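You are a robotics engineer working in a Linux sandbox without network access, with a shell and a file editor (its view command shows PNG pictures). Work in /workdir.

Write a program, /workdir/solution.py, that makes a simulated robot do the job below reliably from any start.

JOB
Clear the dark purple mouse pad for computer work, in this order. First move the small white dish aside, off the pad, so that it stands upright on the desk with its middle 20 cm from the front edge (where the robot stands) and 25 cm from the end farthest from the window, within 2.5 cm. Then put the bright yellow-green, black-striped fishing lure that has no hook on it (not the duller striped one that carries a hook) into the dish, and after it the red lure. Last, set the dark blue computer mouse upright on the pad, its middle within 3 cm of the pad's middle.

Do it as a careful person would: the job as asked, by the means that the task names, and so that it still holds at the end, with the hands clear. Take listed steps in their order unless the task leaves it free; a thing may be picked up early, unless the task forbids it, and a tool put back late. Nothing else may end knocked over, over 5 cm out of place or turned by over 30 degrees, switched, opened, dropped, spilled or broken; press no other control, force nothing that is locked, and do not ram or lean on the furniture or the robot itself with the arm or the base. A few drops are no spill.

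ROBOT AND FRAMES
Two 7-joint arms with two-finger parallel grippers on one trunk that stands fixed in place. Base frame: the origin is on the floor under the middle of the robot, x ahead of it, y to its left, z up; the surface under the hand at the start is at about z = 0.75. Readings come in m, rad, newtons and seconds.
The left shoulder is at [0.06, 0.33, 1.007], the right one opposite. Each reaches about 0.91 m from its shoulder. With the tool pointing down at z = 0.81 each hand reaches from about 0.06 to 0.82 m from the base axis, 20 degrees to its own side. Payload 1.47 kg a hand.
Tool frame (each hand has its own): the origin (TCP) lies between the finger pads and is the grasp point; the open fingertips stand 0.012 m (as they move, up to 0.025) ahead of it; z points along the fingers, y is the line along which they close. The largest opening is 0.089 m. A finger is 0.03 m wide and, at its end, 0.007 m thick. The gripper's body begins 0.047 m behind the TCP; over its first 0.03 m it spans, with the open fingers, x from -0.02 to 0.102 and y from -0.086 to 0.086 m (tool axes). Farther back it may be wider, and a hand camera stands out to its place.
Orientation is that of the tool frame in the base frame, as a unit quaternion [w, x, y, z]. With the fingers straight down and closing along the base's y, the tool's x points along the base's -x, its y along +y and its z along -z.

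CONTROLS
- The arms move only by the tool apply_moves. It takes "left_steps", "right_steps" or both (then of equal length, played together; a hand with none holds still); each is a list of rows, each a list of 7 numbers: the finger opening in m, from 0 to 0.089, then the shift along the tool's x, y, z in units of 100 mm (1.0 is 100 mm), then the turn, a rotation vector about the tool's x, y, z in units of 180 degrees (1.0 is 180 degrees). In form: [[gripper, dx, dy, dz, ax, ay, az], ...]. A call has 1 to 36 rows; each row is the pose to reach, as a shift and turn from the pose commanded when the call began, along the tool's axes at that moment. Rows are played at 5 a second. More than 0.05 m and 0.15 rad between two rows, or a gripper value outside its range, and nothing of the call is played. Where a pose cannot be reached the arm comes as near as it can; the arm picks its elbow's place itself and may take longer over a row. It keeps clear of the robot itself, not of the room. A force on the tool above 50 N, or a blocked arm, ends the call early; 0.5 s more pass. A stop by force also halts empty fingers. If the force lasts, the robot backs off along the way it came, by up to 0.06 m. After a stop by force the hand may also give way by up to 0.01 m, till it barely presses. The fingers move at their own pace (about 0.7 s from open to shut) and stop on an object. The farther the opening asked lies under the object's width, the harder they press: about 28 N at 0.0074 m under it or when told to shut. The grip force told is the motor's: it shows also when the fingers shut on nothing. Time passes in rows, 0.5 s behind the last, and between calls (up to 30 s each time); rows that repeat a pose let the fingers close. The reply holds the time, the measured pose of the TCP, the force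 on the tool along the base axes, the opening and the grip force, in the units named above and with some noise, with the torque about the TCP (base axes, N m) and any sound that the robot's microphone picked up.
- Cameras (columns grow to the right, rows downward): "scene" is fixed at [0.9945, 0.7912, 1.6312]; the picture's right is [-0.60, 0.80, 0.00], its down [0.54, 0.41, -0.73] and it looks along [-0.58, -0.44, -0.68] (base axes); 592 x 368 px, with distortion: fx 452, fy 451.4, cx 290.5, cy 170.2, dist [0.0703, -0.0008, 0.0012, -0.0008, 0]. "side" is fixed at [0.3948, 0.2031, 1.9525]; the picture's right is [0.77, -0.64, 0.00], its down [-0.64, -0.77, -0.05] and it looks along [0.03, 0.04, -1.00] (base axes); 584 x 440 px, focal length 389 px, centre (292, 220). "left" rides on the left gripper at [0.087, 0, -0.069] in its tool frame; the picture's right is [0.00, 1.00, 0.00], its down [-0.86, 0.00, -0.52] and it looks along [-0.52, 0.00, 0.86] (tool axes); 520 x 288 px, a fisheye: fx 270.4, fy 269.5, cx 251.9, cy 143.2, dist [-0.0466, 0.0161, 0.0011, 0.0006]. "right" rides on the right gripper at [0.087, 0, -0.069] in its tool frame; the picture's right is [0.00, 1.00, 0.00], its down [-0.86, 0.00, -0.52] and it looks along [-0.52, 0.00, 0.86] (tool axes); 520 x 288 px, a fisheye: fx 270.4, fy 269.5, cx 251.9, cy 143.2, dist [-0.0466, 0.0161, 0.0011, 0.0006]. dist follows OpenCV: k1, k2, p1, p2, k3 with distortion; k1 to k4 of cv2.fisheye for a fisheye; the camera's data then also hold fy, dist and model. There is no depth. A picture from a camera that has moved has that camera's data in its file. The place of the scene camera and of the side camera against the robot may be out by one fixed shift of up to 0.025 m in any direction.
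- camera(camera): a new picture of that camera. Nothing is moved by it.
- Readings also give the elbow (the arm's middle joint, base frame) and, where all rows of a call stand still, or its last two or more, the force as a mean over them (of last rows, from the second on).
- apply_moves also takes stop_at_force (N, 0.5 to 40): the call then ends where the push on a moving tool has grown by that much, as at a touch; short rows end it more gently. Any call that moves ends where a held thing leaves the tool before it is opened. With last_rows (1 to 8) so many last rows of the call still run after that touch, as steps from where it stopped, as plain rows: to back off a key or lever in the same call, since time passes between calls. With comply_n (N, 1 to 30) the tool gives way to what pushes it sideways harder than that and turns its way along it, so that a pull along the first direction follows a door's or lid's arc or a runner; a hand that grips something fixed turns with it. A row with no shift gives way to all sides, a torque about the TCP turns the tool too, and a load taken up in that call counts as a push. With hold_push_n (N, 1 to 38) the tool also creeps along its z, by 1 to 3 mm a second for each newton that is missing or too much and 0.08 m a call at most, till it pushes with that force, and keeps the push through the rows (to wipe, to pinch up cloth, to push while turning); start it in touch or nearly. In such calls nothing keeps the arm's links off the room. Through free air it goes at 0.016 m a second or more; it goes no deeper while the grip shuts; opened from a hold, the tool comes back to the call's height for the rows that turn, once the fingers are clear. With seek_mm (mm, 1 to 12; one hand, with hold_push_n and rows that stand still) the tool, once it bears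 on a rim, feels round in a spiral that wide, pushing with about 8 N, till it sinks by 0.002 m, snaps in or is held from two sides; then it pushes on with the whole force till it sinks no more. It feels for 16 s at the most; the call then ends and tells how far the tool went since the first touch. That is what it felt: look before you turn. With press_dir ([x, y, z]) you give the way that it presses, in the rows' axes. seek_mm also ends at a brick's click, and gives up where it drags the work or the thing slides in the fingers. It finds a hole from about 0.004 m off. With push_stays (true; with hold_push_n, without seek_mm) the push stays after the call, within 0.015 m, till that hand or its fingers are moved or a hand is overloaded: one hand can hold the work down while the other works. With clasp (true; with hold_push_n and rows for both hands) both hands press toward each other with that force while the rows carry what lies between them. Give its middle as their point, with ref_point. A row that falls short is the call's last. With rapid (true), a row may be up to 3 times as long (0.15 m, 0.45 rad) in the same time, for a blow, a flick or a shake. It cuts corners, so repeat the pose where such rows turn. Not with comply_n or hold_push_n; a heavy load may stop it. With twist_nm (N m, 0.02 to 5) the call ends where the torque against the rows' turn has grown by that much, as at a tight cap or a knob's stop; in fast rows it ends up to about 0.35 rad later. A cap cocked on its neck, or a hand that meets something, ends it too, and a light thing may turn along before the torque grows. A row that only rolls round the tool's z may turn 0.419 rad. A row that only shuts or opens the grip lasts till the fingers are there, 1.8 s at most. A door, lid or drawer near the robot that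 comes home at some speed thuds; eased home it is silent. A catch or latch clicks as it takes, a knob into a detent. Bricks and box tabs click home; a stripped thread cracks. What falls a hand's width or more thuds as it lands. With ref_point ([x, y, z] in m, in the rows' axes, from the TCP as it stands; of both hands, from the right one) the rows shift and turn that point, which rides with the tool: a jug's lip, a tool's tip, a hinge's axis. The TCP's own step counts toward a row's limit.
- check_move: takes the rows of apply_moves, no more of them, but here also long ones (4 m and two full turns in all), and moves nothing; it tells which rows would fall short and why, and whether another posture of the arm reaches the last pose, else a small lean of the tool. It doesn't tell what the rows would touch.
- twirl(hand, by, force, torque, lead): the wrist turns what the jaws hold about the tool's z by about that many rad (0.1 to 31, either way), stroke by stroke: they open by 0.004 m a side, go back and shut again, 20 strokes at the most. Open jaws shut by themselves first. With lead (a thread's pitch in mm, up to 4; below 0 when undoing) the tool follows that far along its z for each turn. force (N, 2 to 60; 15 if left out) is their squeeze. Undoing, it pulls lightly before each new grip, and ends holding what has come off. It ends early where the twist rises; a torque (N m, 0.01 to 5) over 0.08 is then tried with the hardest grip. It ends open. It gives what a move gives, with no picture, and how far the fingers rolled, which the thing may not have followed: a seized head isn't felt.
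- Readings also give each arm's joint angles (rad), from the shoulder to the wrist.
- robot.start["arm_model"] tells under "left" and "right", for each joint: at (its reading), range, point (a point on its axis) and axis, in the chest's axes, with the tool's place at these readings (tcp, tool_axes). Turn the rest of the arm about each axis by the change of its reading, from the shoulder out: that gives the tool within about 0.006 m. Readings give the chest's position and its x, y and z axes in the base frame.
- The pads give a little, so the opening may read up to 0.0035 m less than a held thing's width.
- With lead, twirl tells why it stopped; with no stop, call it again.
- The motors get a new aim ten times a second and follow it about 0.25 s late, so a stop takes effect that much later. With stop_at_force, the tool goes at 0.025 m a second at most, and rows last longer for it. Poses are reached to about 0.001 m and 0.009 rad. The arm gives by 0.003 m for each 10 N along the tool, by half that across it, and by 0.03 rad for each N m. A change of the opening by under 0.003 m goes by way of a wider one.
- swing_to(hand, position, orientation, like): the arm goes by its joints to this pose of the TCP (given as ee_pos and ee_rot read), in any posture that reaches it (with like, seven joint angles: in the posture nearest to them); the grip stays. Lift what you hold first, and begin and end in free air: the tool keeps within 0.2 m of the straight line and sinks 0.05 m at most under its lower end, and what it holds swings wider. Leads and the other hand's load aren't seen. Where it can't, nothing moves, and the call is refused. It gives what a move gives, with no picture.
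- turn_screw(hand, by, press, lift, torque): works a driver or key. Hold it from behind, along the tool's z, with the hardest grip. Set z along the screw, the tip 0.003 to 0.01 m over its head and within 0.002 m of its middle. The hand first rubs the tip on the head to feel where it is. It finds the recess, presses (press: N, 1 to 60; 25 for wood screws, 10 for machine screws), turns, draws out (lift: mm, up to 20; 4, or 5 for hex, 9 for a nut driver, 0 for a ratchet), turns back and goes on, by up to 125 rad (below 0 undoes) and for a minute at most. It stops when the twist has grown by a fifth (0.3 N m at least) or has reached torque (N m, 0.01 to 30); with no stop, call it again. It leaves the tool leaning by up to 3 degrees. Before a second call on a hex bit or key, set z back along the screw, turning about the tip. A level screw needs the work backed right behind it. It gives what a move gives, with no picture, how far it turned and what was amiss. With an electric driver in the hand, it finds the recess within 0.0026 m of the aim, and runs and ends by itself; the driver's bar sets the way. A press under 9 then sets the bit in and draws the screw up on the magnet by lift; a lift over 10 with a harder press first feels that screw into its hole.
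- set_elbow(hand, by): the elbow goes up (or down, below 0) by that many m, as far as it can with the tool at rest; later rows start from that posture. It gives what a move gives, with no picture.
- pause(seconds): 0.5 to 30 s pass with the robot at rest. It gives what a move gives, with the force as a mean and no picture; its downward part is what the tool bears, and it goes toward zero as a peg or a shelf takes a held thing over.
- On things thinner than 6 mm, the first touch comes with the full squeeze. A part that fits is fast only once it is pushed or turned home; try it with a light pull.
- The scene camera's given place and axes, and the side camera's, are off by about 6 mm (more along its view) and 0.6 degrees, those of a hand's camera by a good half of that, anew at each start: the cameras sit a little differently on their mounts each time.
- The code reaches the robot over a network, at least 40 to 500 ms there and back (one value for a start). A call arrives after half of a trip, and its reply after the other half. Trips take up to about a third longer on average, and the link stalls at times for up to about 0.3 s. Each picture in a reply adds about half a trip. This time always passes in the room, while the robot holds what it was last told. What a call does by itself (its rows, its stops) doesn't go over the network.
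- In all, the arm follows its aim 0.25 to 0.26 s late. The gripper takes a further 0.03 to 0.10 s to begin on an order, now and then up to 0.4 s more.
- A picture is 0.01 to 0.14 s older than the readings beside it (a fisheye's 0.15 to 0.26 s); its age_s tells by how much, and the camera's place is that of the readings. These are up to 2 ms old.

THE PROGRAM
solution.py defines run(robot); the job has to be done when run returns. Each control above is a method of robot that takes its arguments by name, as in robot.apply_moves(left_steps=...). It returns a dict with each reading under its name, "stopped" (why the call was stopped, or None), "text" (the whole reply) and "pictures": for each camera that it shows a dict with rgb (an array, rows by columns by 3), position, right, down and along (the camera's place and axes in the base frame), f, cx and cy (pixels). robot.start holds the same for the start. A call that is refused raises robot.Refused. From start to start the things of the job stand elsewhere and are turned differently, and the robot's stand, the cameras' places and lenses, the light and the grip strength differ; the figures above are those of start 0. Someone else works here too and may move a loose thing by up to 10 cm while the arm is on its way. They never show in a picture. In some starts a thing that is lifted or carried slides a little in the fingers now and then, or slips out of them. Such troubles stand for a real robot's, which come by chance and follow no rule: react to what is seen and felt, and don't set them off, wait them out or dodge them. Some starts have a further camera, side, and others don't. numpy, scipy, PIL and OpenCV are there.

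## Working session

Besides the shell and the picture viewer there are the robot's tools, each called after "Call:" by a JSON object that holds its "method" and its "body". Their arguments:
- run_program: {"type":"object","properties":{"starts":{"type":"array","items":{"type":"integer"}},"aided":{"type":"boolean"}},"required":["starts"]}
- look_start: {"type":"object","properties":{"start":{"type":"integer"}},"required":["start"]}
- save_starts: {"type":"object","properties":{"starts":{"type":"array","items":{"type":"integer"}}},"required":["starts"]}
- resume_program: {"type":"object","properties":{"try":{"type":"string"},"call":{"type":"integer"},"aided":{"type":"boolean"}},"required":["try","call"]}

Start 0 reads:
clock: 0.0
left_ee_pos: [0.4733, 0.2523, 0.9756]
left_ee_rot: [0.0, 0.0, 1.0, 0.0]
left_contact_force: [1.0, 1.0, 0.2]
left_wrist_torque: [-0.03, 0.0, -0.01]
left_grip_width: 0.089
left_finger_force: 0.0
left_joint angles: [0.621, -0.183, -0.412, 2.196, -0.08, 1.115, -2.889]
left_elbow: [0.0673, 0.3492, 1.3038]
right_ee_pos: [0.3872, -0.0599, 1.0669]
right_ee_rot: [0.0, 0.0, 1.0, 0.0]
right_contact_force: [0.0, -0.1, 0.1]
right_wrist_torque: [0.02, 0.0, -0.02]
right_grip_width: 0.0888
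right_finger_force: 0.1
right_joint angles: [0.663, -0.187, 0.024, 1.955, 0.005, 1.374, -2.454]
right_elbow: [0.0559, -0.3328, 1.3044]
chest position: [-0.0, -0.0001, 1.0069]
chest axes: [[1.0, 0.0, 0.0], [0.0, 1.0, 0.0], [0.0, 0.0, 1.0]]
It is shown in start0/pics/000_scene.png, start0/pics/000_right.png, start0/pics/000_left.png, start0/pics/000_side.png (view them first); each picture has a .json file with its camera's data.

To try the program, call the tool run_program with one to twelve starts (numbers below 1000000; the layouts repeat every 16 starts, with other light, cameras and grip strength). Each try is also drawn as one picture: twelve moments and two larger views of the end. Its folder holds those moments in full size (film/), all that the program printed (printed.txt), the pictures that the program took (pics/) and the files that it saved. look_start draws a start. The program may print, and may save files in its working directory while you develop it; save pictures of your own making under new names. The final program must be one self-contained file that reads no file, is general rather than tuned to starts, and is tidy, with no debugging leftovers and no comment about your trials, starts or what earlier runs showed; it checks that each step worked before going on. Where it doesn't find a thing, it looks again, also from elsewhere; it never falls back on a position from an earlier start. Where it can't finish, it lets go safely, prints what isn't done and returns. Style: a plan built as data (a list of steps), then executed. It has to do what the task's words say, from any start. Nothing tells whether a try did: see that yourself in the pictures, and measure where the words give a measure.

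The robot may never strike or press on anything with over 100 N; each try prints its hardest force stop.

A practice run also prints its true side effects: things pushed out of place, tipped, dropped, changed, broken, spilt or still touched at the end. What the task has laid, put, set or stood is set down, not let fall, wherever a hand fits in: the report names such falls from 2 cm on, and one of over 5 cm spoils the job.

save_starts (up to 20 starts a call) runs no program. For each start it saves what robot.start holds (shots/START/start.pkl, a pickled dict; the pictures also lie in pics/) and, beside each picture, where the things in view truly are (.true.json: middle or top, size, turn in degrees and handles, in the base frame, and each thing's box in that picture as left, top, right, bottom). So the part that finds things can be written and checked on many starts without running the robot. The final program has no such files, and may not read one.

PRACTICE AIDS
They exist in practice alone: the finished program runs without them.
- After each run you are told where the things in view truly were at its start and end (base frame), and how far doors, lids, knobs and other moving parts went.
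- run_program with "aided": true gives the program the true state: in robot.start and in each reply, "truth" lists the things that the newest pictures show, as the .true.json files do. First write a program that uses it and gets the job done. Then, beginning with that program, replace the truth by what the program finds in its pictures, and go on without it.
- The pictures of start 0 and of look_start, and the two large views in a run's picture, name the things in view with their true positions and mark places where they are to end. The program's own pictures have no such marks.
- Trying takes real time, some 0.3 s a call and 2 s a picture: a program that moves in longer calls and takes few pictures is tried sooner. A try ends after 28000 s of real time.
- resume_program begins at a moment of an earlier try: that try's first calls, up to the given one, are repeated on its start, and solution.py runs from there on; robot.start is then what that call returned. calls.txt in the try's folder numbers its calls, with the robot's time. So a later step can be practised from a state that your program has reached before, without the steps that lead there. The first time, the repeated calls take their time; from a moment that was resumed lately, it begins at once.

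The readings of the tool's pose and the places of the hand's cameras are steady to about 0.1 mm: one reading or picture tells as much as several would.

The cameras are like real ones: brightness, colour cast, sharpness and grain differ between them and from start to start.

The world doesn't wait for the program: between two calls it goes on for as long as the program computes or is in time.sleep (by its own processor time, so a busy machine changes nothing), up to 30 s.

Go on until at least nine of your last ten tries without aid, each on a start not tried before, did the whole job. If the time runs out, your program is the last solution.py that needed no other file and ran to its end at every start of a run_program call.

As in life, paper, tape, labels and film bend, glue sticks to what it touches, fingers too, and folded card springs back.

```bash
cd /workdir; ls -laR . | head -50; cat start0/pics/*.json; nproc; free -g; python3 -c "import cv2, numpy, scipy; print(cv2.__version__, numpy.__version__, scipy.__version__)"; pip list 2>/dev/null
```

```text
.:
total 16
drwxr-xr-x  4 agent agent 4096 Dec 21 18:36 .
drwxr-xr-x 22 root  root  4096 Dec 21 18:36 ..
drwxr-xr-x  2 agent agent 4096 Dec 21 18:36 pics
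drwxr-xr-x  3 agent agent 4096 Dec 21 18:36 start0

./pics:
total 8
drwxr-xr-x 2 agent agent 4096 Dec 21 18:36 .
drwxr-xr-x 4 agent agent 4096 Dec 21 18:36 ..

./start0:
total 12
drwxr-xr-x 3 agent agent 4096 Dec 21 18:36 .
drwxr-xr-x 4 agent agent 4096 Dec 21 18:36 ..
drwxr-xr-x 2 agent agent 4096 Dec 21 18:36 pics

./start0/pics:
total 1240
drwxr-xr-x 2 agent agent   4096 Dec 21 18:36 .
drwxr-xr-x 3 agent agent   4096 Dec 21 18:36 ..
-rw-r--r-- 1 agent agent    270 Jan  1  1970 000_left.json
-rw-r--r-- 1 agent agent 225213 Jan  1  1970 000_left.png
-rw-r--r-- 1 agent agent    273 Jan  1  1970 000_right.json
-rw-r--r-- 1 agent agent 193830 Jan  1  1970 000_right.png
-rw-r--r-- 1 agent agent    275 Jan  1  1970 000_scene.json
-rw-r--r-- 1 agent agent 345902 Jan  1  1970 000_scene.png
-rw-r--r-- 1 agent agent    195 Jan  1  1970 000_side.json
-rw-r--r-- 1 agent agent 471273 Jan  1  1970 000_side.png
{"position": [0.3863, 0.2518, 1.0456], "right": [-0.002, 1.0, -0.0007], "down": [0.8558, 0.0021, 0.5174], "along": [0.5174, 0.0005, -0.8558], "f": 270.4, "cx": 251.9, "cy": 143.2, "fy": 269.5, "dist": [-0.0466, 0.0161, 0.0011, 0.0006], "model": "fisheye", "age_s": 0.22}{"position": [0.3003, -0.0593, 1.1365], "right": [-0.0016, 1.0, -0.0005], "down": [0.8554, 0.0016, 0.5179], "along": [0.5179, 0.0005, -0.8554], "f": 270.4, "cx": 251.9, "cy": 143.2, "fy": 269.5, "dist": [-0.0466, 0.0161, 0.0011, 0.0006], "model": "fisheye", "age_s": 0.174}{"position": [0.9945, 0.7912, 1.6312], "right": [-0.6043, 0.7967, 0.0], "down": [0.541, 0.4103, -0.7341], "along": [-0.5849, -0.4437, -0.679], "f": 452.0, "cx": 290.5, "cy": 170.2, "fy": 451.4, "dist": [0.0703, -0.0008, 0.0012, -0.0008, 0], "model": "radial", "age_s": 0.105}{"position": [0.3948, 0.2031, 1.9525], "right": [0.7718, -0.6359, 0.0],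 "down": [-0.6353, -0.771, -0.0454], "along": [0.0289, 0.035, -0.999], "f": 388.7, "cx": 292.0, "cy": 220.0, "age_s": 0.107}2
               total        used        free      shared  buff/cache   available
Mem:               3           0           3           0           0           3
Swap:              0           0           0
4.12.0 2.3.5 1.16.1
```

View /workdir/start0/pics/000_scene.png

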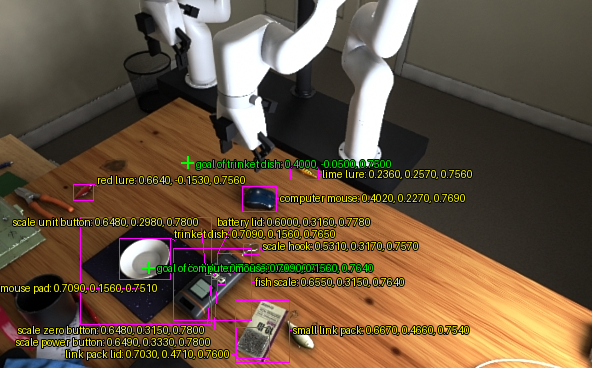

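View /workdir/start0/pics/000_side.png

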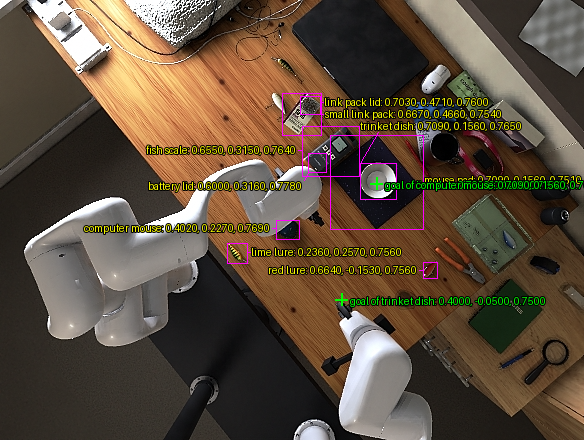

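View /workdir/start0/pics/000_left.png

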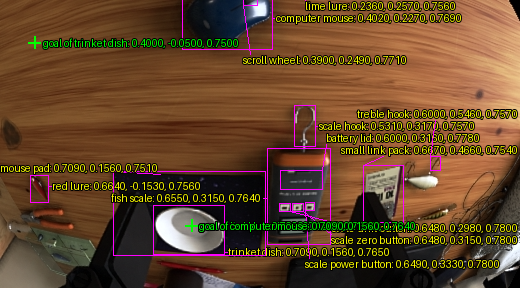

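View /workdir/start0/pics/000_right.png

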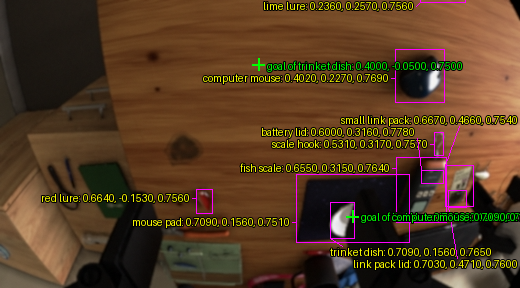

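Call:
{"method": "save_starts", "body": {"starts": [0,1,2,3,4,5,6,7,8,9,10,11,12,13,14,15]}}

```text
shots/0: start.pkl, pics/000_scene.true.json, pics/000_right.true.json, pics/000_left.true.json, pics/000_side.true.json
shots/1: start.pkl, pics/000_scene.true.json, pics/000_right.true.json, pics/000_left.true.json, pics/000_side.true.json
shots/2: start.pkl, pics/000_scene.true.json, pics/000_right.true.json, pics/000_left.true.json, pics/000_side.true.json
shots/3: start.pkl, pics/000_scene.true.json, pics/000_right.true.json, pics/000_left.true.json, pics/000_side.true.json
shots/4: start.pkl, pics/000_scene.true.json, pics/000_right.true.json, pics/000_left.true.json, pics/000_side.true.json
shots/5: start.pkl, pics/000_scene.true.json, pics/000_right.true.json, pics/000_left.true.json, pics/000_side.true.json
shots/6: start.pkl, pics/000_scene.true.json, pics/000_right.true.json, pics/000_left.true.json, pics/000_side.true.json
shots/7: start.pkl, pics/000_scene.true.json, pics/000_right.true.json, pics/000_left.true.json, pics/000_side.true.json
shots/8: start.pkl, pics/000_scene.true.json, pics/000_right.true.json, pics/000_left.true.json, pics/000_side.true.json
shots/9: start.pkl, pics/000_scene.true.json, pics/000_right.true.json, pics/000_left.true.json, pics/000_side.true.json
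shots/10: start.pkl, pics/000_scene.true.json, pics/000_right.true.json, pics/000_left.true.json, pics/000_side.true.json
shots/11: start.pkl, pics/000_scene.true.json, pics/000_right.true.json, pics/000_left.true.json, pics/000_side.true.json
shots/12: start.pkl, pics/000_scene.true.json, pics/000_right.true.json, pics/000_left.true.json, pics/000_side.true.json
shots/13: start.pkl, pics/000_scene.true.json, pics/000_right.true.json, pics/000_left.true.json, pics/000_side.true.json
shots/14: start.pkl, pics/000_scene.true.json, pics/000_right.true.json, pics/000_left.true.json, pics/000_side.true.json
shots/15: start.pkl, pics/000_scene.true.json, pics/000_right.true.json, pics/000_left.true.json, pics/000_side.true.json
```

```bash
cd /workdir; ls -R shots/0 shots/1; for f in shots/0/pics/*.true.json; do echo $f; cat $f; echo; done; python3 -c "
import pickle
d=pickle.load(open('shots/0/start.pkl','rb'))
for k,v in d.items():
    if k=='pictures':
        for c,p in v.items(): print(c,{a:(b if a!='rgb' else b.shape) for a,b in p.items()})
    else: print(k,':',v)
"
```

```text
shots/0:
pics
start.pkl

shots/0/pics:
000_left.json
000_left.png
000_left.true.json
000_right.json
000_right.png
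000_right.true.json
000_scene.json
000_scene.png
000_scene.true.json
000_side.json
000_side.png
000_side.true.json

shots/1:
pics
start.pkl

shots/1/pics:
000_left.json
000_left.png
000_left.true.json
000_right.json
000_right.png
000_right.true.json
000_scene.json
000_scene.png
000_scene.true.json
000_side.json
000_side.png
000_side.true.json
shots/0/pics/000_left.true.json
{"time_s": 0.0, "things": [{"name": "trinket dish", "centre": [0.709, 0.156, 0.765], "size": [0.11, 0.11, 0.024], "yaw": -90.0, "tilt": 0, "foot_top_z": [0.753, 0.777], "box": [153, 205, 224, 254]}, {"name": "desk front", "top": [0.335, 0.32, 0.75], "size": [1.14, 0.25], "yaw": -90.0}, {"name": "lime lure", "centre": [0.236, 0.257, 0.756], "size": [0.09, 0.024, 0.013], "yaw": 89.0, "tilt": 1, "foot_top_z": [0.749, 0.763], "box": [212, -134, 301, -115]}, {"name": "red lure", "centre": [0.664, -0.153, 0.756], "size": [0.065, 0.031, 0.011], "yaw": 10.0, "tilt": 0, "foot_top_z": [0.75, 0.761], "box": [30, 175, 48, 202]}, {"name": "computer mouse", "centre": [0.402, 0.227, 0.769], "size": [0.063, 0.087, 0.037], "yaw": 29.0, "tilt": 3, "foot_top_z": [0.749, 0.789], "box": [182, -27, 272, 49]}, {"name": "mouse pad", "centre": [0.709, 0.156, 0.751], "size": [0.23, 0.19, 0.003], "yaw": -90.0, "tilt": 0, "foot_top_z": [0.75, 0.753], "box": [113, 171, 265, 255]}, {"name": "scroll wheel", "centre": [0.39, 0.249, 0.771], "moves": "turns", "axis": [0.87, 0.48, -0.04], "pivot": [0.39, 0.249, 0.771], "now": 0.0, "shut_open": [0.0, 360.0], "box": [243, -5, 257, 5]}, {"name": "scale hook", "centre": [0.531, 0.317, 0.757], "moves": "turns", "axis": [-0.26, 0.0, 0.97], "pivot": [0.555, 0.316, 0.763], "now": -0.1, "shut_open": [-100.0, 100.0], "box": [294, 105, 315, 146]}, {"name": "battery lid", "centre": [0.6, 0.316, 0.778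], "handles": [[0.587, 0.316, 0.782]], "moves": "turns", "axis": [0.01, 1.0, 0.0], "pivot": [0.616, 0.315, 0.779], "now": -0.0, "shut_open": [0.0, 120.0], "box": [280, 170, 322, 189]}, {"name": "scale unit button", "centre": [0.648, 0.298, 0.78], "moves": "slides", "axis": [0.0, 0.0, -1.0], "now": -0.0, "shut_open": [0.0, 0.002], "box": [279, 203, 290, 211]}, {"name": "scale zero button", "centre": [0.648, 0.315, 0.78], "moves": "slides", "axis": [0.0, 0.0, -1.0], "now": -0.0, "shut_open": [0.0, 0.002], "box": [292, 203, 303, 211]}, {"name": "scale power button", "centre": [0.649, 0.333, 0.78], "moves": "slides", "axis": [0.0, 0.0, -1.0], "now": -0.0, "shut_open": [0.0, 0.002], "box": [305, 202, 314, 210]}, {"name": "fish scale", "centre": [0.655, 0.315, 0.764], "size": [0.072, 0.175, 0.029], "yaw": -91.0, "tilt": 0, "foot_top_z": [0.75, 0.779], "box": [267, 148, 330, 244]}, {"name": "small link pack", "centre": [0.667, 0.466, 0.754], "size": [0.064, 0.118, 0.009], "yaw": -77.0, "tilt": 0, "foot_top_z": [0.75, 0.759], "box": [363, 165, 403, 222]}, {"name": "link pack lid", "centre": [0.703, 0.471, 0.76], "handles": [[0.724, 0.476, 0.76]], "moves": "turns", "axis": [0.23, -0.97, 0.0], "pivot": [0.681, 0.466, 0.76], "now": -0.0, "shut_open": [0.0, 170.0]}, {"name": "treble hook", "centre": [0.6, 0.546, 0.757], "size": [0.024, 0.018, 0.016], "yaw": 170.0, "tilt": 2, "foot_top_z": [0.749, 0.765], "box": [430, 156, 440, 170]}]}
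shots/0/pics/000_right.true.json
{"time_s": 0.0, "things": [{"name": "trinket dish", "centre": [0.709, 0.156, 0.765], "size": [0.11, 0.11, 0.024], "yaw": -90.0, "tilt": 0, "foot_top_z": [0.753, 0.777], "box": [330, 202, 354, 238]}, {"name": "desk front", "top": [0.335, 0.32, 0.75], "size": [1.14, 0.25], "yaw": -90.0}, {"name": "lime lure", "centre": [0.236, 0.257, 0.756], "size": [0.09, 0.024, 0.013], "yaw": 89.0, "tilt": 1, "foot_top_z": [0.749, 0.763], "box": [420, -28, 465, 2]}, {"name": "red lure", "centre": [0.664, -0.153, 0.756], "size": [0.065, 0.031, 0.011], "yaw": 10.0, "tilt": 0, "foot_top_z": [0.75, 0.761], "box": [196, 189, 212, 213]}, {"name": "computer mouse", "centre": [0.402, 0.227, 0.769], "size": [0.063, 0.087, 0.037], "yaw": 29.0, "tilt": 3, "foot_top_z": [0.749, 0.789], "box": [395, 49, 444, 102]}, {"name": "mouse pad", "centre": [0.709, 0.156, 0.751], "size": [0.23, 0.19, 0.003], "yaw": -90.0, "tilt": 0, "foot_top_z": [0.75, 0.753], "box": [296, 174, 409, 242]}, {"name": "scroll wheel", "centre": [0.39, 0.249, 0.771], "moves": "turns", "axis": [0.87, 0.48, -0.04], "pivot": [0.39, 0.249, 0.771], "now": 0.0, "shut_open": [0.0, 360.0]}, {"name": "scale hook", "centre": [0.531, 0.317, 0.757], "moves": "turns", "axis": [-0.26, 0.0, 0.97], "pivot": [0.555, 0.316, 0.763], "now": -0.1, "shut_open": [-100.0, 100.0], "box": [434, 132, 443, 155]}, {"name": "battery lid", "centre": [0.6, 0.316, 0.778], "handles": [[0.587, 0.316, 0.782]], "moves": "turns", "axis": [0.01, 1.0, 0.0], "pivot": [0.616, 0.315, 0.779], "now": -0.0, "shut_open": [0.0, 120.0], "box": [421, 170, 443, 183]}, {"name": "scale unit button", "centre": [0.648, 0.298, 0.78], "moves": "slides", "axis": [0.0, 0.0, -1.0], "now": -0.0, "shut_open": [0.0, 0.002]}, {"name": "scale zero button", "centre":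 [0.648, 0.315, 0.78], "moves": "slides", "axis": [0.0, 0.0, -1.0], "now": -0.0, "shut_open": [0.0, 0.002]}, {"name": "scale power button", "centre": [0.649, 0.333, 0.78], "moves": "slides", "axis": [0.0, 0.0, -1.0], "now": -0.0, "shut_open": [0.0, 0.002]}, {"name": "fish scale", "centre": [0.655, 0.315, 0.764], "size": [0.072, 0.175, 0.029], "yaw": -91.0, "tilt": 0, "foot_top_z": [0.75, 0.779], "box": [396, 157, 446, 222]}, {"name": "small link pack", "centre": [0.667, 0.466, 0.754], "size": [0.064, 0.118, 0.009], "yaw": -77.0, "tilt": 0, "foot_top_z": [0.75, 0.759], "box": [445, 165, 473, 206]}, {"name": "link pack lid", "centre": [0.703, 0.471, 0.76], "handles": [[0.724, 0.476, 0.76]], "moves": "turns", "axis": [0.23, -0.97, 0.0], "pivot": [0.681, 0.466, 0.76], "now": -0.0, "shut_open": [0.0, 170.0], "box": [448, 190, 466, 207]}, {"name": "treble hook", "centre": [0.6, 0.546, 0.757], "size": [0.024, 0.018, 0.016], "yaw": 170.0, "tilt": 2, "foot_top_z": [0.749, 0.765]}]}
shots/0/pics/000_scene.true.json
{"time_s": 0.0, "things": [{"name": "trinket dish", "centre": [0.709, 0.156, 0.765], "size": [0.11, 0.11, 0.024], "yaw": -90.0, "tilt": 0, "foot_top_z": [0.753, 0.777], "box": [119, 238, 170, 279]}, {"name": "desk front", "top": [0.335, 0.32, 0.75], "size": [1.14, 0.25], "yaw": -90.0}, {"name": "lime lure", "centre": [0.236, 0.257, 0.756], "size": [0.09, 0.024, 0.013], "yaw": 89.0, "tilt": 1, "foot_top_z": [0.749, 0.763], "box": [290, 166, 318, 179]}, {"name": "red lure", "centre": [0.664, -0.153, 0.756], "size": [0.065, 0.031, 0.011], "yaw": 10.0, "tilt": 0, "foot_top_z": [0.75, 0.761], "box": [73, 184, 93, 200]}, {"name": "computer mouse", "centre": [0.402, 0.227, 0.769], "size": [0.063, 0.087, 0.037], "yaw": 29.0, "tilt": 3, "foot_top_z": [0.749, 0.789], "box": [242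, 186, 276, 211]}, {"name": "mouse pad", "centre": [0.709, 0.156, 0.751], "size": [0.23, 0.19, 0.003], "yaw": -90.0, "tilt": 0, "foot_top_z": [0.75, 0.753], "box": [80, 217, 211, 324]}, {"name": "scroll wheel", "centre": [0.39, 0.249, 0.771], "moves": "turns", "axis": [0.87, 0.48, -0.04], "pivot": [0.39, 0.249, 0.771], "now": 0.0, "shut_open": [0.0, 360.0]}, {"name": "scale hook", "centre": [0.531, 0.317, 0.757], "moves": "turns", "axis": [-0.26, 0.0, 0.97], "pivot": [0.555, 0.316, 0.763], "now": -0.1, "shut_open": [-100.0, 100.0], "box": [243, 243, 259, 254]}, {"name": "battery lid", "centre": [0.6, 0.316, 0.778], "handles": [[0.587, 0.316, 0.782]], "moves": "turns", "axis": [0.01, 1.0, 0.0], "pivot": [0.616, 0.315, 0.779], "now": -0.0, "shut_open": [0.0, 120.0], "box": [217, 253, 243, 272]}, {"name": "scale unit button", "centre": [0.648, 0.298, 0.78], "moves": "slides", "axis": [0.0, 0.0, -1.0], "now": -0.0, "shut_open": [0.0, 0.002], "box": [205, 268, 214, 275]}, {"name": "scale zero button", "centre": [0.648, 0.315, 0.78], "moves": "slides", "axis": [0.0, 0.0, -1.0], "now": -0.0, "shut_open": [0.0, 0.002], "box": [211, 272, 219, 279]}, {"name": "scale power button", "centre": [0.649, 0.333, 0.78], "moves": "slides", "axis": [0.0, 0.0, -1.0], "now": -0.0, "shut_open": [0.0, 0.002], "box": [217, 277, 225, 284]}, {"name": "fish scale", "centre": [0.655, 0.315, 0.764], "size": [0.072, 0.175, 0.029], "yaw": -91.0, "tilt": 0, "foot_top_z": [0.75, 0.779], "box": [173, 248, 251, 320]}, {"name": "small link pack", "centre": [0.667, 0.466, 0.754], "size": [0.064, 0.118, 0.009], "yaw": -77.0, "tilt": 0, "foot_top_z": [0.75, 0.759], "box": [235, 300, 289, 362]}, {"name": "link pack lid", "centre": [0.703, 0.471, 0.76], "handles": [[0.724, 0.476, 0.76]], "moves": "turns", "axis":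 [0.23, -0.97, 0.0], "pivot": [0.681, 0.466, 0.76], "now": -0.0, "shut_open": [0.0, 170.0], "box": [236, 327, 269, 358]}, {"name": "treble hook", "centre": [0.6, 0.546, 0.757], "size": [0.024, 0.018, 0.016], "yaw": 170.0, "tilt": 2, "foot_top_z": [0.749, 0.765]}]}
shots/0/pics/000_side.true.json
{"time_s": 0.0, "things": [{"name": "trinket dish", "centre": [0.709, 0.156, 0.765], "size": [0.11, 0.11, 0.024], "yaw": -90.0, "tilt": 0, "foot_top_z": [0.753, 0.777], "box": [360, 163, 396, 199]}, {"name": "desk front", "top": [0.335, 0.32, 0.75], "size": [1.14, 0.25], "yaw": -90.0}, {"name": "lime lure", "centre": [0.236, 0.257, 0.756], "size": [0.09, 0.024, 0.013], "yaw": 89.0, "tilt": 1, "foot_top_z": [0.749, 0.763], "box": [227, 243, 247, 263]}, {"name": "red lure", "centre": [0.664, -0.153, 0.756], "size": [0.065, 0.031, 0.011], "yaw": 10.0, "tilt": 0, "foot_top_z": [0.75, 0.761], "box": [423, 262, 437, 278]}, {"name": "computer mouse", "centre": [0.402, 0.227, 0.769], "size": [0.063, 0.087, 0.037], "yaw": 29.0, "tilt": 3, "foot_top_z": [0.749, 0.789], "box": [276, 220, 299, 239]}, {"name": "mouse pad", "centre": [0.709, 0.156, 0.751], "size": [0.23, 0.19, 0.003], "yaw": -90.0, "tilt": 0, "foot_top_z": [0.75, 0.753], "box": [330, 135, 423, 229]}, {"name": "scroll wheel", "centre": [0.39, 0.249, 0.771], "moves": "turns", "axis": [0.87, 0.48, -0.04], "pivot": [0.39, 0.249, 0.771], "now": 0.0, "shut_open": [0.0, 360.0]}, {"name": "scale hook", "centre": [0.531, 0.317, 0.757], "moves": "turns", "axis": [-0.26, 0.0, 0.97], "pivot": [0.555, 0.316, 0.763], "now": -0.1, "shut_open": [-100.0, 100.0]}, {"name": "battery lid", "centre": [0.6, 0.316, 0.778], "handles": [[0.587, 0.316, 0.782]], "moves": "turns", "axis": [0.01, 1.0, 0.0], "pivot": [0.616, 0.315, 0.779], "now": -0.0, "shut_open":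 [0.0, 120.0], "box": [308, 153, 326, 172]}, {"name": "scale unit button", "centre": [0.648, 0.298, 0.78], "moves": "slides", "axis": [0.0, 0.0, -1.0], "now": -0.0, "shut_open": [0.0, 0.002]}, {"name": "scale zero button", "centre": [0.648, 0.315, 0.78], "moves": "slides", "axis": [0.0, 0.0, -1.0], "now": -0.0, "shut_open": [0.0, 0.002]}, {"name": "scale power button", "centre": [0.649, 0.333, 0.78], "moves": "slides", "axis": [0.0, 0.0, -1.0], "now": -0.0, "shut_open": [0.0, 0.002]}, {"name": "fish scale", "centre": [0.655, 0.315, 0.764], "size": [0.072, 0.175, 0.029], "yaw": -91.0, "tilt": 0, "foot_top_z": [0.75, 0.779], "box": [302, 126, 359, 176]}, {"name": "small link pack", "centre": [0.667, 0.466, 0.754], "size": [0.064, 0.118, 0.009], "yaw": -77.0, "tilt": 0, "foot_top_z": [0.75, 0.759], "box": [282, 93, 321, 135]}, {"name": "link pack lid", "centre": [0.703, 0.471, 0.76], "handles": [[0.724, 0.476, 0.76]], "moves": "turns", "axis": [0.23, -0.97, 0.0], "pivot": [0.681, 0.466, 0.76], "now": -0.0, "shut_open": [0.0, 170.0], "box": [300, 96, 320, 114]}, {"name": "treble hook", "centre": [0.6, 0.546, 0.757], "size": [0.024, 0.018, 0.016], "yaw": 170.0, "tilt": 2, "foot_top_z": [0.749, 0.765]}]}
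stopped : None
text : clock: 0.0
left_ee_pos: [0.4733, 0.2523, 0.9756]
left_ee_rot: [0.0, 0.0, 1.0, 0.0]
left_contact_force: [1.0, 1.0, 0.2]
left_wrist_torque: [-0.03, 0.0, -0.01]
left_grip_width: 0.089
left_finger_force: 0.0
left_joint angles: [0.621, -0.183, -0.412, 2.196, -0.08, 1.115, -2.889]
left_elbow: [0.0673, 0.3492, 1.3038]
right_ee_pos: [0.3872, -0.0599, 1.0669]
right_ee_rot: [0.0, 0.0, 1.0, 0.0]
right_contact_force: [0.0, -0.1, 0.1]
right_wrist_torque: [0.02, 0.0, -0.02]
right_grip_width: 0.0888
right_finger_force: 0.1
right_joint angles: [0.663, -0.187, 0.024, 1.955, 0.005, 1.374, -2.454]
right_elbow: [0.0559, -0.3328, 1.3044]
chest position: [-0.0, -0.0001, 1.0069]
chest axes: [[1.0, 0.0, 0.0], [0.0, 1.0, 0.0], [0.0, 0.0, 1.0]]
clock : 0.0
left_ee_pos : [0.4733, 0.2523, 0.9756]
left_ee_rot : [0.0, 0.0, 1.0, 0.0]
left_contact_force : [1.0, 1.0, 0.2]
left_wrist_torque : [-0.03, 0.0, -0.01]
left_grip_width : 0.089
left_finger_force : 0.0
left_joint angles : [0.621, -0.183, -0.412, 2.196, -0.08, 1.115, -2.889]
left_elbow : [0.0673, 0.3492, 1.3038]
right_ee_pos : [0.3872, -0.0599, 1.0669]
right_ee_rot : [0.0, 0.0, 1.0, 0.0]
right_contact_force : [0.0, -0.1, 0.1]
right_wrist_torque : [0.02, 0.0, -0.02]
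right_grip_width : 0.0888
right_finger_force : 0.1
right_joint angles : [0.663, -0.187, 0.024, 1.955, 0.005, 1.374, -2.454]
right_elbow : [0.0559, -0.3328, 1.3044]
chest position : [-0.0, -0.0001, 1.0069]
chest axes : [[1.0, 0.0, 0.0], [0.0, 1.0, 0.0], [0.0, 0.0, 1.0]]
scene {'position': array([0.9945, 0.7912, 1.6312]), 'right': array([-0.6043,  0.7967,  0.    ]), 'down': array([ 0.541 ,  0.4103, -0.7341]), 'along': array([-0.5849, -0.4437, -0.679 ]), 'f': 452.0, 'cx': 290.5, 'cy': 170.2, 'fy': 451.4, 'dist': array([ 0.0703, -0.0008,  0.0012, -0.0008,  0.    ]), 'model': 'radial', 'age_s': 0.105, 'rgb': (368, 592, 3)}
right {'position': array([ 0.3003, -0.0593,  1.1365]), 'right': array([-1.6e-03,  1.0e+00, -5.0e-04]), 'down': array([0.8554, 0.0016, 0.5179]), 'along': array([ 5.179e-01,  5.000e-04, -8.554e-01]), 'f': 270.4, 'cx': 251.9, 'cy': 143.2, 'fy': 269.5, 'dist': array([-0.0466,  0.0161,  0.0011,  0.0006]), 'model': 'fisheye', 'age_s': 0.174, 'rgb': (288, 520, 3)}
left {'position': array([0.3863, 0.2518, 1.0456]), 'right': array([-2.e-03,  1.e+00, -7.e-04]), 'down': array([0.8558, 0.0021, 0.5174]), 'along': array([ 5.174e-01,  5.000e-04, -8.558e-01]), 'f': 270.4, 'cx': 251.9, 'cy': 143.2, 'fy': 269.5, 'dist': array([-0.0466,  0.0161,  0.0011,  0.0006]), 'model': 'fisheye', 'age_s': 0.22, 'rgb': (288, 520, 3)}
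side {'position': array([0.3948, 0.2031, 1.9525]), 'right': array([ 0.7718, -0.6359,  0.    ]), 'down': array([-0.6353, -0.771 , -0.0454]), 'along': array([ 0.0289,  0.035 , -0.999 ]), 'f': 388.7, 'cx': 292.0, 'cy': 220.0, 'age_s': 0.107, 'rgb': (440, 584, 3)}
arm_model : {'left': {'at': [0.62204, -0.18291, -0.4112, 2.19632, -0.08116, 1.11457, -2.88887], 'range': [[-3.05433, 3.05433], [-2.02458, 2.05949], [-3.05433, 3.05433], [-0.05236, 3.15905], [-3.05433, 3.05433], [-1.65806, 3.10669], [-3.05433, 3.05433]], 'point': [[0.06, 0.33, 0.0], [0.06, 0.33, 0.0], [0.0167, 0.3611, 0.2881], [0.0674, 0.3505, 0.2969], [0.3996, 0.2713, 0.2153], [0.3996, 0.2713, 0.2153], [0.4732, 0.2523, 0.1183]], 'axis': [[0.0, 0.0, -1.0], [0.5826, 0.8127, 0.0], [0.1478, -0.106, -0.9833], [0.2146, 0.974, -0.0727], [-0.8692, 0.2244, 0.4407], [0.25, 0.9683, 0.0], [0.0001, 0.0, 1.0]], 'slides': [False, False, False, False, False, False, False], 'tcp': [0.4732, 0.2523, -0.0315], 'tool_axes': [[-1.0, 0.0, 0.0001], [0.0, 1.0, 0.0], [-0.0001, 0.0, -1.0]]}, 'right': {'at': [0.6627, -0.18692, 0.02513, 1.95425, 0.00454, 1.37357, -2.45463], 'range': [[-3.05433, 3.05433], [-2.02458, 2.05949], [-3.05433, 3.05433], [-0.05236, 3.15905], [-3.05433, 3.05433], [-1.65806, 3.10669], [-3.05433, 3.05433]], 'point': [[0.06, -0.33, 0.0], [0.06, -0.33, 0.0], [0.0171, -0.3635, 0.2879], [0.0569, -0.3307, 0.2977], [0.3282, -0.108, 0.3067], [0.3282, -0.108, 0.3067], [0.3871, -0.0598, 0.2098]], 'axis': [[0.0, 0.0, 1.0], [-0.6153, 0.7883, 0.0], [-0.1465, -0.1143, 0.9826], [-0.6345, 0.7729, -0.0047], [0.7586, 0.6216, -0.1954], [-0.6338, 0.7735, -0.0003], [0.0006, 0.0001, -1.0]], 'slides': [False, False, False, False, False, False, False], 'tcp': [0.3872, -0.0598, 0.06], 'tool_axes': [[-1.0, 0.0005, -0.0006], [0.0005, 1.0, 0.0001],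 [0.0006, 0.0001, -1.0]]}}
```

```bash
cd /workdir; mkdir -p dev; cat > dev/common.py <<'E'
import pickle, json, glob, numpy as np, cv2, os
def load(s):
    d=pickle.load(open(f'/workdir/shots/{s}/start.pkl','rb'))
    T={}
    for f in glob.glob(f'/workdir/shots/{s}/pics/*.true.json'):
        for t in json.load(open(f))['things']:
            T.setdefault(t['name'],t)
    return d,T
def save(n,rgb): cv2.imwrite(n,np.ascontiguousarray(rgb[...,::-1]))
E
python3 - <<'E'
import sys; sys.path.insert(0,'dev')
from common import *
for s in range(16):
    d,T=load(s)
    print('==',s,list(d['pictures']), 'L',d['left_ee_pos'],d['left_ee_rot'],'R',d['right_ee_pos'],d['right_ee_rot'])
    for n,t in T.items():
        if 'moves' in t: continue
        print('   ',n,t.get('centre',t.get('top')),t['size'],t['yaw'],t.get('tilt'),t.get('foot_top_z'))
E
```

```text
== 0 ['scene', 'right', 'left', 'side'] L [0.4733, 0.2523, 0.9756] [0.0, 0.0, 1.0, 0.0] R [0.3872, -0.0599, 1.0669] [0.0, 0.0, 1.0, 0.0]
    trinket dish [0.709, 0.156, 0.765] [0.11, 0.11, 0.024] -90.0 0 [0.753, 0.777]
    desk front [0.335, 0.32, 0.75] [1.14, 0.25] -90.0 None None
    lime lure [0.236, 0.257, 0.756] [0.09, 0.024, 0.013] 89.0 1 [0.749, 0.763]
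    red lure [0.664, -0.153, 0.756] [0.065, 0.031, 0.011] 10.0 0 [0.75, 0.761]
    computer mouse [0.402, 0.227, 0.769] [0.063, 0.087, 0.037] 29.0 3 [0.749, 0.789]
    mouse pad [0.709, 0.156, 0.751] [0.23, 0.19, 0.003] -90.0 0 [0.75, 0.753]
    fish scale [0.655, 0.315, 0.764] [0.072, 0.175, 0.029] -91.0 0 [0.75, 0.779]
    small link pack [0.667, 0.466, 0.754] [0.064, 0.118, 0.009] -77.0 0 [0.75, 0.759]
    treble hook [0.6, 0.546, 0.757] [0.024, 0.018, 0.016] 170.0 2 [0.749, 0.765]
== 1 ['scene', 'right', 'left', 'side'] L [0.4169, 0.201, 1.045] [0.0, 0.0, 1.0, 0.0] R [0.4166, -0.2013, 1.0327] [0.0, 0.0, 1.0, 0.0]
    trinket dish [0.71, 0.055, 0.765] [0.11, 0.11, 0.024] -90.0 0 [0.753, 0.777]
    desk front [0.335, 0.22, 0.75] [1.14, 0.25] -90.0 None None
    lime lure [0.436, 0.326, 0.756] [0.09, 0.024, 0.013] -79.0 1 [0.749, 0.763]
    red lure [0.596, -0.331, 0.756] [0.065, 0.031, 0.011] 32.0 0 [0.75, 0.761]
    computer mouse [0.32, 0.076, 0.769] [0.063, 0.087, 0.037] 122.0 3 [0.749, 0.789]
    mouse pad [0.71, 0.055, 0.751] [0.23, 0.19, 0.003] -91.0 0 [0.75, 0.753]
    fish scale [0.655, 0.215, 0.764] [0.072, 0.175, 0.029] -91.0 0 [0.75, 0.779]
    small link pack [0.667, 0.365, 0.754] [0.064, 0.118, 0.009] -77.0 0 [0.75, 0.759]
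    pliers [0.743, -0.302, 0.758] [0.173, 0.04, 0.016] -82.0 1 [0.748, 0.767]
    shad lure [0.634, 0.431, 0.757] [0.077, 0.035, 0.013] -99.0 0 [0.75, 0.763]
== 2 ['scene', 'right', 'left', 'side'] L [0.5643, 0.3555, 1.041] [0.0, -0.001, 1.0, 0.0] R [0.375, -0.1122, 1.071] [0.0, 0.0, 1.0, 0.0]
    trinket dish [0.71, 0.105, 0.765] [0.11, 0.11, 0.024] -90.0 0 [0.753, 0.777]
    desk front [0.335, 0.27, 0.75] [1.14, 0.25] -90.0 None None
    lime lure [0.231, 0.193, 0.756] [0.09, 0.024, 0.013] -135.0 1 [0.749, 0.763]
    red lure [0.599, -0.093, 0.756] [0.065, 0.031, 0.011] -128.0 0 [0.75, 0.761]
    computer mouse [0.35, 0.097, 0.769] [0.063, 0.087, 0.037] -100.0 3 [0.749, 0.789]
    mouse pad [0.71, 0.105, 0.751] [0.23, 0.19, 0.003] -91.0 0 [0.75, 0.753]
    fish scale [0.655, 0.265, 0.764] [0.072, 0.175, 0.029] -91.0 0 [0.75, 0.779]
    small link pack [0.667, 0.415, 0.754] [0.064, 0.118, 0.009] -77.0 0 [0.75, 0.759]
    shad lure [0.634, 0.481, 0.757] [0.077, 0.035, 0.013] -99.0 0 [0.75, 0.763]
== 3 ['scene', 'right', 'left', 'side'] L [0.3796, 0.2649, 1.073] [-0.001, 0.0, 1.0, 0.0] R [0.4386, -0.1475, 1.0079] [0.0, 0.0, 1.0, 0.0]
    trinket dish [0.71, 0.155, 0.765] [0.11, 0.11, 0.024] -90.0 0 [0.753, 0.777]
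    desk front [0.335, 0.32, 0.75] [1.14, 0.25] -90.0 None None
    lime lure [0.262, 0.102, 0.756] [0.09, 0.024, 0.013] -176.0 1 [0.749, 0.763]
    red lure [0.542, -0.127, 0.756] [0.065, 0.031, 0.011] 16.0 0 [0.75, 0.761]
    computer mouse [0.42, 0.3, 0.769] [0.063, 0.087, 0.037] 106.0 3 [0.749, 0.789]
    mouse pad [0.71, 0.155, 0.751] [0.23, 0.19, 0.003] -91.0 0 [0.75, 0.753]
    pliers [0.743, -0.202, 0.758] [0.173, 0.04, 0.016] -82.0 1 [0.748, 0.767]
    fish scale [0.655, 0.315, 0.764] [0.072, 0.175, 0.029] -91.0 0 [0.75, 0.779]
== 4 ['scene', 'right', 'left', 'side'] L [0.4446, 0.1288, 1.0357] [0.0, 0.0, 1.0, 0.0] R [0.5402, -0.3174, 1.0067] [0.001, 0.001, 1.0, 0.0]
    trinket dish [0.709, 0.056, 0.765] [0.11, 0.11, 0.024] -90.0 0 [0.753, 0.777]
    desk front [0.335, 0.22, 0.75] [1.14, 0.25] -90.0 None None
    lime lure [0.24, 0.044, 0.756] [0.09, 0.024, 0.013] 11.0 1 [0.749, 0.763]
    red lure [0.533, -0.211, 0.756] [0.065, 0.031, 0.011] 131.0 0 [0.75, 0.761]
    computer mouse [0.453, 0.083, 0.769] [0.063, 0.087, 0.037] -57.0 3 [0.749, 0.789]
    mouse pad [0.709, 0.056, 0.751] [0.23, 0.19, 0.003] -90.0 0 [0.75, 0.753]
    pliers [0.743, -0.302, 0.758] [0.173, 0.04, 0.016] -82.0 1 [0.748, 0.767]
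== 5 ['scene', 'right', 'left', 'side'] L [0.4382, 0.415, 1.0527] [0.0, 0.0, 1.0, 0.0] R [0.4622, -0.0267, 1.0026] [0.0, 0.0, 1.0, 0.0]
    trinket dish [0.71, 0.155, 0.765] [0.11, 0.11, 0.024] -90.0 0 [0.753, 0.777]
    desk front [0.335, 0.32, 0.75] [1.14, 0.25] -90.0 None None
    lime lure [0.309, 0.326, 0.756] [0.09, 0.024, 0.013] 128.0 1 [0.749, 0.763]
    red lure [0.534, -0.118, 0.756] [0.065, 0.031, 0.011] 86.0 0 [0.75, 0.761]
    computer mouse [0.412, 0.36, 0.769] [0.063, 0.087, 0.037] 106.0 3 [0.749, 0.789]
    mouse pad [0.71, 0.155, 0.751] [0.23, 0.19, 0.003] -91.0 0 [0.75, 0.753]
    treble hook [0.608, 0.496, 0.757] [0.024, 0.018, 0.016] 175.0 2 [0.749, 0.765]
    fish scale [0.655, 0.315, 0.764] [0.072, 0.175, 0.029] -91.0 0 [0.75, 0.779]
    shad lure [0.634, 0.531, 0.757] [0.077, 0.035, 0.013] -99.0 0 [0.75, 0.763]
== 6 ['scene', 'right', 'left', 'side'] L [0.4453, 0.1257, 1.0427] [0.0, 0.0, 1.0, 0.0] R [0.4099, -0.2152, 1.0551] [0.0, 0.001, 1.0, 0.0]
    trinket dish [0.71, 0.055, 0.765] [0.11, 0.11, 0.024] -90.0 0 [0.753, 0.777]
    desk front [0.335, 0.22, 0.75] [1.14, 0.25] -90.0 None None
    lime lure [0.26, 0.082, 0.756] [0.09, 0.024, 0.013] -62.0 1 [0.749, 0.763]
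    red lure [0.686, -0.123, 0.756] [0.065, 0.031, 0.011] 93.0 0 [0.75, 0.761]
    computer mouse [0.268, -0.05, 0.769] [0.063, 0.087, 0.037] -78.0 3 [0.749, 0.789]
    mouse pad [0.71, 0.055, 0.751] [0.23, 0.19, 0.003] -91.0 0 [0.75, 0.753]
    fish scale [0.655, 0.215, 0.764] [0.072, 0.175, 0.029] -91.0 0 [0.75, 0.779]
    small link pack [0.667, 0.365, 0.754] [0.064, 0.118, 0.009] -77.0 0 [0.75, 0.759]
    pliers [0.743, -0.302, 0.758] [0.173, 0.04, 0.016] -82.0 1 [0.748, 0.767]
== 7 ['scene', 'right', 'left', 'side'] L [0.411, 0.2125, 1.0547] [0.0, 0.0, 1.0, 0.0] R [0.5994, -0.202, 0.9723] [0.0, 0.0, 1.0, 0.0]
    trinket dish [0.71, 0.105, 0.765] [0.11, 0.11, 0.024] -90.0 0 [0.753, 0.777]
    desk front [0.335, 0.27, 0.75] [1.14, 0.25] -90.0 None None
    lime lure [0.254, 0.266, 0.756] [0.09, 0.024, 0.013] -40.0 1 [0.749, 0.763]
    red lure [0.502, -0.064, 0.756] [0.065, 0.031, 0.011] -90.0 0 [0.75, 0.761]
    computer mouse [0.331, 0.07, 0.769] [0.063, 0.087, 0.037] 17.0 3 [0.749, 0.789]
    mouse pad [0.71, 0.105, 0.751] [0.23, 0.19, 0.003] -91.0 0 [0.75, 0.753]
    pliers [0.743, -0.252, 0.758] [0.173, 0.04, 0.016] -82.0 1 [0.748, 0.767]
    large sinker [0.827, -0.312, 0.765] [0.014, 0.014, 0.024] -90.0 0 [0.753, 0.777]
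    middle sinker [0.85, -0.29, 0.764] [0.012, 0.012, 0.021] -90.0 0 [0.753, 0.774]
== 8 ['scene', 'right', 'left', 'side'] L [0.4553, 0.2175, 1.0381] [0.0, 0.0, 1.0, 0.0] R [0.3731, -0.119, 1.0694] [0.0, 0.0, 1.0, 0.0]
    trinket dish [0.71, 0.105, 0.765] [0.11, 0.11, 0.024] -90.0 0 [0.753, 0.777]
    desk front [0.335, 0.27, 0.75] [1.14, 0.25] -90.0 None None
    lime lure [0.424, 0.188, 0.756] [0.09, 0.024, 0.013] 158.0 1 [0.749, 0.763]
    red lure [0.594, -0.246, 0.756] [0.065, 0.031, 0.011] 109.0 0 [0.75, 0.761]
    computer mouse [0.349, 0.065, 0.769] [0.063, 0.087, 0.037] 153.0 3 [0.749, 0.789]
    mouse pad [0.71, 0.105, 0.751] [0.23, 0.19, 0.003] -91.0 0 [0.75, 0.753]
    fish scale [0.655, 0.265, 0.764] [0.072, 0.175, 0.029] -91.0 0 [0.75, 0.779]
    small link pack [0.667, 0.415, 0.754] [0.064, 0.118, 0.009] -77.0 0 [0.75, 0.759]
    shad lure [0.634, 0.481, 0.757] [0.077, 0.035, 0.013] -99.0 0 [0.75, 0.763]
== 9 ['scene', 'right', 'left', 'side'] L [0.4478, 0.2912, 1.0274] [0.0, 0.0, 1.0, 0.0] R [0.5357, -0.2005, 0.9757] [0.0, 0.0, 1.0, 0.0]
    trinket dish [0.71, 0.105, 0.765] [0.11, 0.11, 0.024] -90.0 0 [0.753, 0.777]
    desk front [0.335, 0.27, 0.75] [1.14, 0.25] -90.0 None None
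    lime lure [0.336, 0.371, 0.756] [0.09, 0.024, 0.013] -49.0 1 [0.749, 0.763]
    red lure [0.553, -0.184, 0.756] [0.065, 0.031, 0.011] 28.0 0 [0.75, 0.761]
    computer mouse [0.25, 0.118, 0.769] [0.063, 0.087, 0.037] 116.0 3 [0.749, 0.789]
    mouse pad [0.71, 0.105, 0.751] [0.23, 0.19, 0.003] -91.0 0 [0.75, 0.753]
    pliers [0.743, -0.252, 0.758] [0.173, 0.04, 0.016] -82.0 1 [0.748, 0.767]
    fish scale [0.655, 0.265, 0.764] [0.072, 0.175, 0.029] -91.0 0 [0.75, 0.779]
== 10 ['scene', 'right', 'left', 'side'] L [0.4, 0.2329, 1.073] [0.0, 0.0, 1.0, 0.0] R [0.4479, -0.1162, 1.0561] [0.0, 0.0, 1.0, 0.0]
    trinket dish [0.709, 0.106, 0.765] [0.11, 0.11, 0.024] -90.0 0 [0.753, 0.777]
    desk front [0.335, 0.27, 0.75] [1.14, 0.25] -90.0 None None
    lime lure [0.259, 0.272, 0.756] [0.09, 0.024, 0.013] -50.0 1 [0.749, 0.763]
    red lure [0.663, -0.121, 0.756] [0.065, 0.031, 0.011] -152.0 0 [0.75, 0.761]
    computer mouse [0.311, 0.145, 0.769] [0.063, 0.087, 0.037] -166.0 3 [0.749, 0.789]
    mouse pad [0.709, 0.106, 0.751] [0.23, 0.19, 0.003] -90.0 0 [0.75, 0.753]
    fish scale [0.655, 0.265, 0.764] [0.072, 0.175, 0.029] -91.0 0 [0.75, 0.779]
    pliers [0.743, -0.252, 0.758] [0.173, 0.04, 0.016] -82.0 1 [0.748, 0.767]
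== 11 ['scene', 'right', 'left', 'side'] L [0.4324, 0.2872, 0.9928] [0.0, 0.0, 1.0, 0.0] R [0.4455, -0.1246, 1.0568] [0.0, 0.0, 1.0, 0.0]
    trinket dish [0.76, 0.105, 0.765] [0.11, 0.11, 0.024] -90.0 0 [0.753, 0.777]
    desk front [0.385, 0.27, 0.75] [1.14, 0.25] -90.0 None None
    lime lure [0.287, 0.348, 0.756] [0.09, 0.024, 0.013] 79.0 1 [0.749, 0.763]
    red lure [0.579, -0.108, 0.756] [0.065, 0.031, 0.011] 148.0 0 [0.75, 0.761]
    computer mouse [0.455, 0.197, 0.769] [0.063, 0.087, 0.037] 83.0 3 [0.749, 0.789]
    mouse pad [0.76, 0.105, 0.751] [0.23, 0.19, 0.003] -91.0 0 [0.75, 0.753]
    fish scale [0.705, 0.265, 0.764] [0.072, 0.175, 0.029] -91.0 0 [0.75, 0.779]
    shad lure [0.684, 0.481, 0.757] [0.077, 0.035, 0.013] -99.0 0 [0.75, 0.763]
    small link pack [0.717, 0.415, 0.754] [0.064, 0.118, 0.009] -77.0 0 [0.75, 0.759]
== 12 ['scene', 'right', 'left', 'side'] L [0.4637, 0.2857, 1.0121] [0.0, 0.0, 1.0, 0.0] R [0.4394, -0.1455, 1.0153] [0.0, 0.0, 1.0, 0.0]
    trinket dish [0.76, 0.105, 0.765] [0.11, 0.11, 0.024] -90.0 0 [0.753, 0.777]
    desk front [0.385, 0.27, 0.75] [1.14, 0.25] -90.0 None None
    lime lure [0.355, 0.246, 0.756] [0.09, 0.024, 0.013] 18.0 1 [0.749, 0.763]
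    red lure [0.641, -0.08, 0.756] [0.065, 0.031, 0.011] -22.0 0 [0.75, 0.761]
    computer mouse [0.359, 0.108, 0.769] [0.063, 0.087, 0.037] 130.0 3 [0.749, 0.789]
    mouse pad [0.76, 0.105, 0.751] [0.23, 0.19, 0.003] -91.0 0 [0.75, 0.753]
    fish scale [0.705, 0.265, 0.764] [0.072, 0.175, 0.029] -91.0 0 [0.75, 0.779]
    small link pack [0.717, 0.415, 0.754] [0.064, 0.118, 0.009] -77.0 0 [0.75, 0.759]
    shad lure [0.684, 0.481, 0.757] [0.077, 0.035, 0.013] -99.0 0 [0.75, 0.763]
== 13 ['scene', 'right', 'left', 'side'] L [0.4036, 0.2266, 1.0586] [0.001, 0.0, 1.0, 0.0] R [0.4564, -0.0761, 0.9843] [0.0, 0.0, 1.0, 0.0]
    trinket dish [0.71, 0.105, 0.765] [0.11, 0.11, 0.024] -90.0 0 [0.753, 0.777]
    desk front [0.335, 0.27, 0.75] [1.14, 0.25] -90.0 None None
    lime lure [0.388, 0.48, 0.756] [0.09, 0.024, 0.013] 143.0 1 [0.749, 0.763]
    red lure [0.715, -0.078, 0.756] [0.065, 0.031, 0.011] -177.0 0 [0.75, 0.761]
    computer mouse [0.34, 0.08, 0.769] [0.063, 0.087, 0.037] 61.0 3 [0.749, 0.789]
    mouse pad [0.71, 0.105, 0.751] [0.23, 0.19, 0.003] -91.0 0 [0.75, 0.753]
    fish scale [0.655, 0.265, 0.764] [0.072, 0.175, 0.029] -91.0 0 [0.75, 0.779]
    pliers [0.743, -0.252, 0.758] [0.173, 0.04, 0.016] -82.0 1 [0.748, 0.767]
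    treble hook [0.608, 0.446, 0.757] [0.024, 0.018, 0.016] 175.0 2 [0.749, 0.765]
== 14 ['scene', 'right', 'left', 'side'] L [0.4844, 0.2563, 1.0134] [0.0, 0.0, 1.0, 0.0] R [0.4247, -0.1839, 1.0697] [0.0, 0.0, 1.0, 0.0]
    trinket dish [0.76, 0.055, 0.765] [0.11, 0.11, 0.024] -90.0 0 [0.753, 0.777]
    desk front [0.385, 0.22, 0.75] [1.14, 0.25] -90.0 None None
    lime lure [0.342, 0.409, 0.756] [0.09, 0.024, 0.013] 174.0 1 [0.749, 0.763]
    red lure [0.598, -0.211, 0.756] [0.065, 0.031, 0.011] -138.0 0 [0.75, 0.761]
    computer mouse [0.377, 0.036, 0.769] [0.063, 0.087, 0.037] 58.0 3 [0.749, 0.789]
    mouse pad [0.76, 0.055, 0.751] [0.23, 0.19, 0.003] -91.0 0 [0.75, 0.753]
    fish scale [0.705, 0.215, 0.764] [0.072, 0.175, 0.029] -91.0 0 [0.75, 0.779]
    shad lure [0.684, 0.431, 0.757] [0.077, 0.035, 0.013] -99.0 0 [0.75, 0.763]
    small link pack [0.717, 0.365, 0.754] [0.064, 0.118, 0.009] -77.0 0 [0.75, 0.759]
== 15 ['scene', 'right', 'left', 'side'] L [0.4861, 0.2216, 0.986] [0.001, 0.0, 1.0, 0.0] R [0.4936, -0.1214, 0.9649] [0.0, 0.0, 1.0, 0.0]
    trinket dish [0.709, 0.106, 0.765] [0.11, 0.11, 0.024] -90.0 0 [0.753, 0.777]
    desk front [0.335, 0.27, 0.75] [1.14, 0.25] -90.0 None None
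    lime lure [0.309, 0.213, 0.756] [0.09, 0.024, 0.013] -80.0 1 [0.749, 0.763]
    red lure [0.61, -0.07, 0.756] [0.065, 0.031, 0.011] -24.0 0 [0.75, 0.761]
    computer mouse [0.404, 0.111, 0.769] [0.063, 0.087, 0.037] -21.0 3 [0.749, 0.789]
    mouse pad [0.709, 0.106, 0.751] [0.23, 0.19, 0.003] -90.0 0 [0.75, 0.753]
    fish scale [0.655, 0.265, 0.764] [0.072, 0.175, 0.029] -91.0 0 [0.75, 0.779]
    pliers [0.743, -0.252, 0.758] [0.173, 0.04, 0.016] -82.0 1 [0.748, 0.767]
    treble hook [0.608, 0.446, 0.757] [0.024, 0.018, 0.016] 175.0 2 [0.749, 0.765]
    small link pack [0.667, 0.416, 0.754] [0.064, 0.118, 0.009] -77.0 0 [0.75, 0.759]
```

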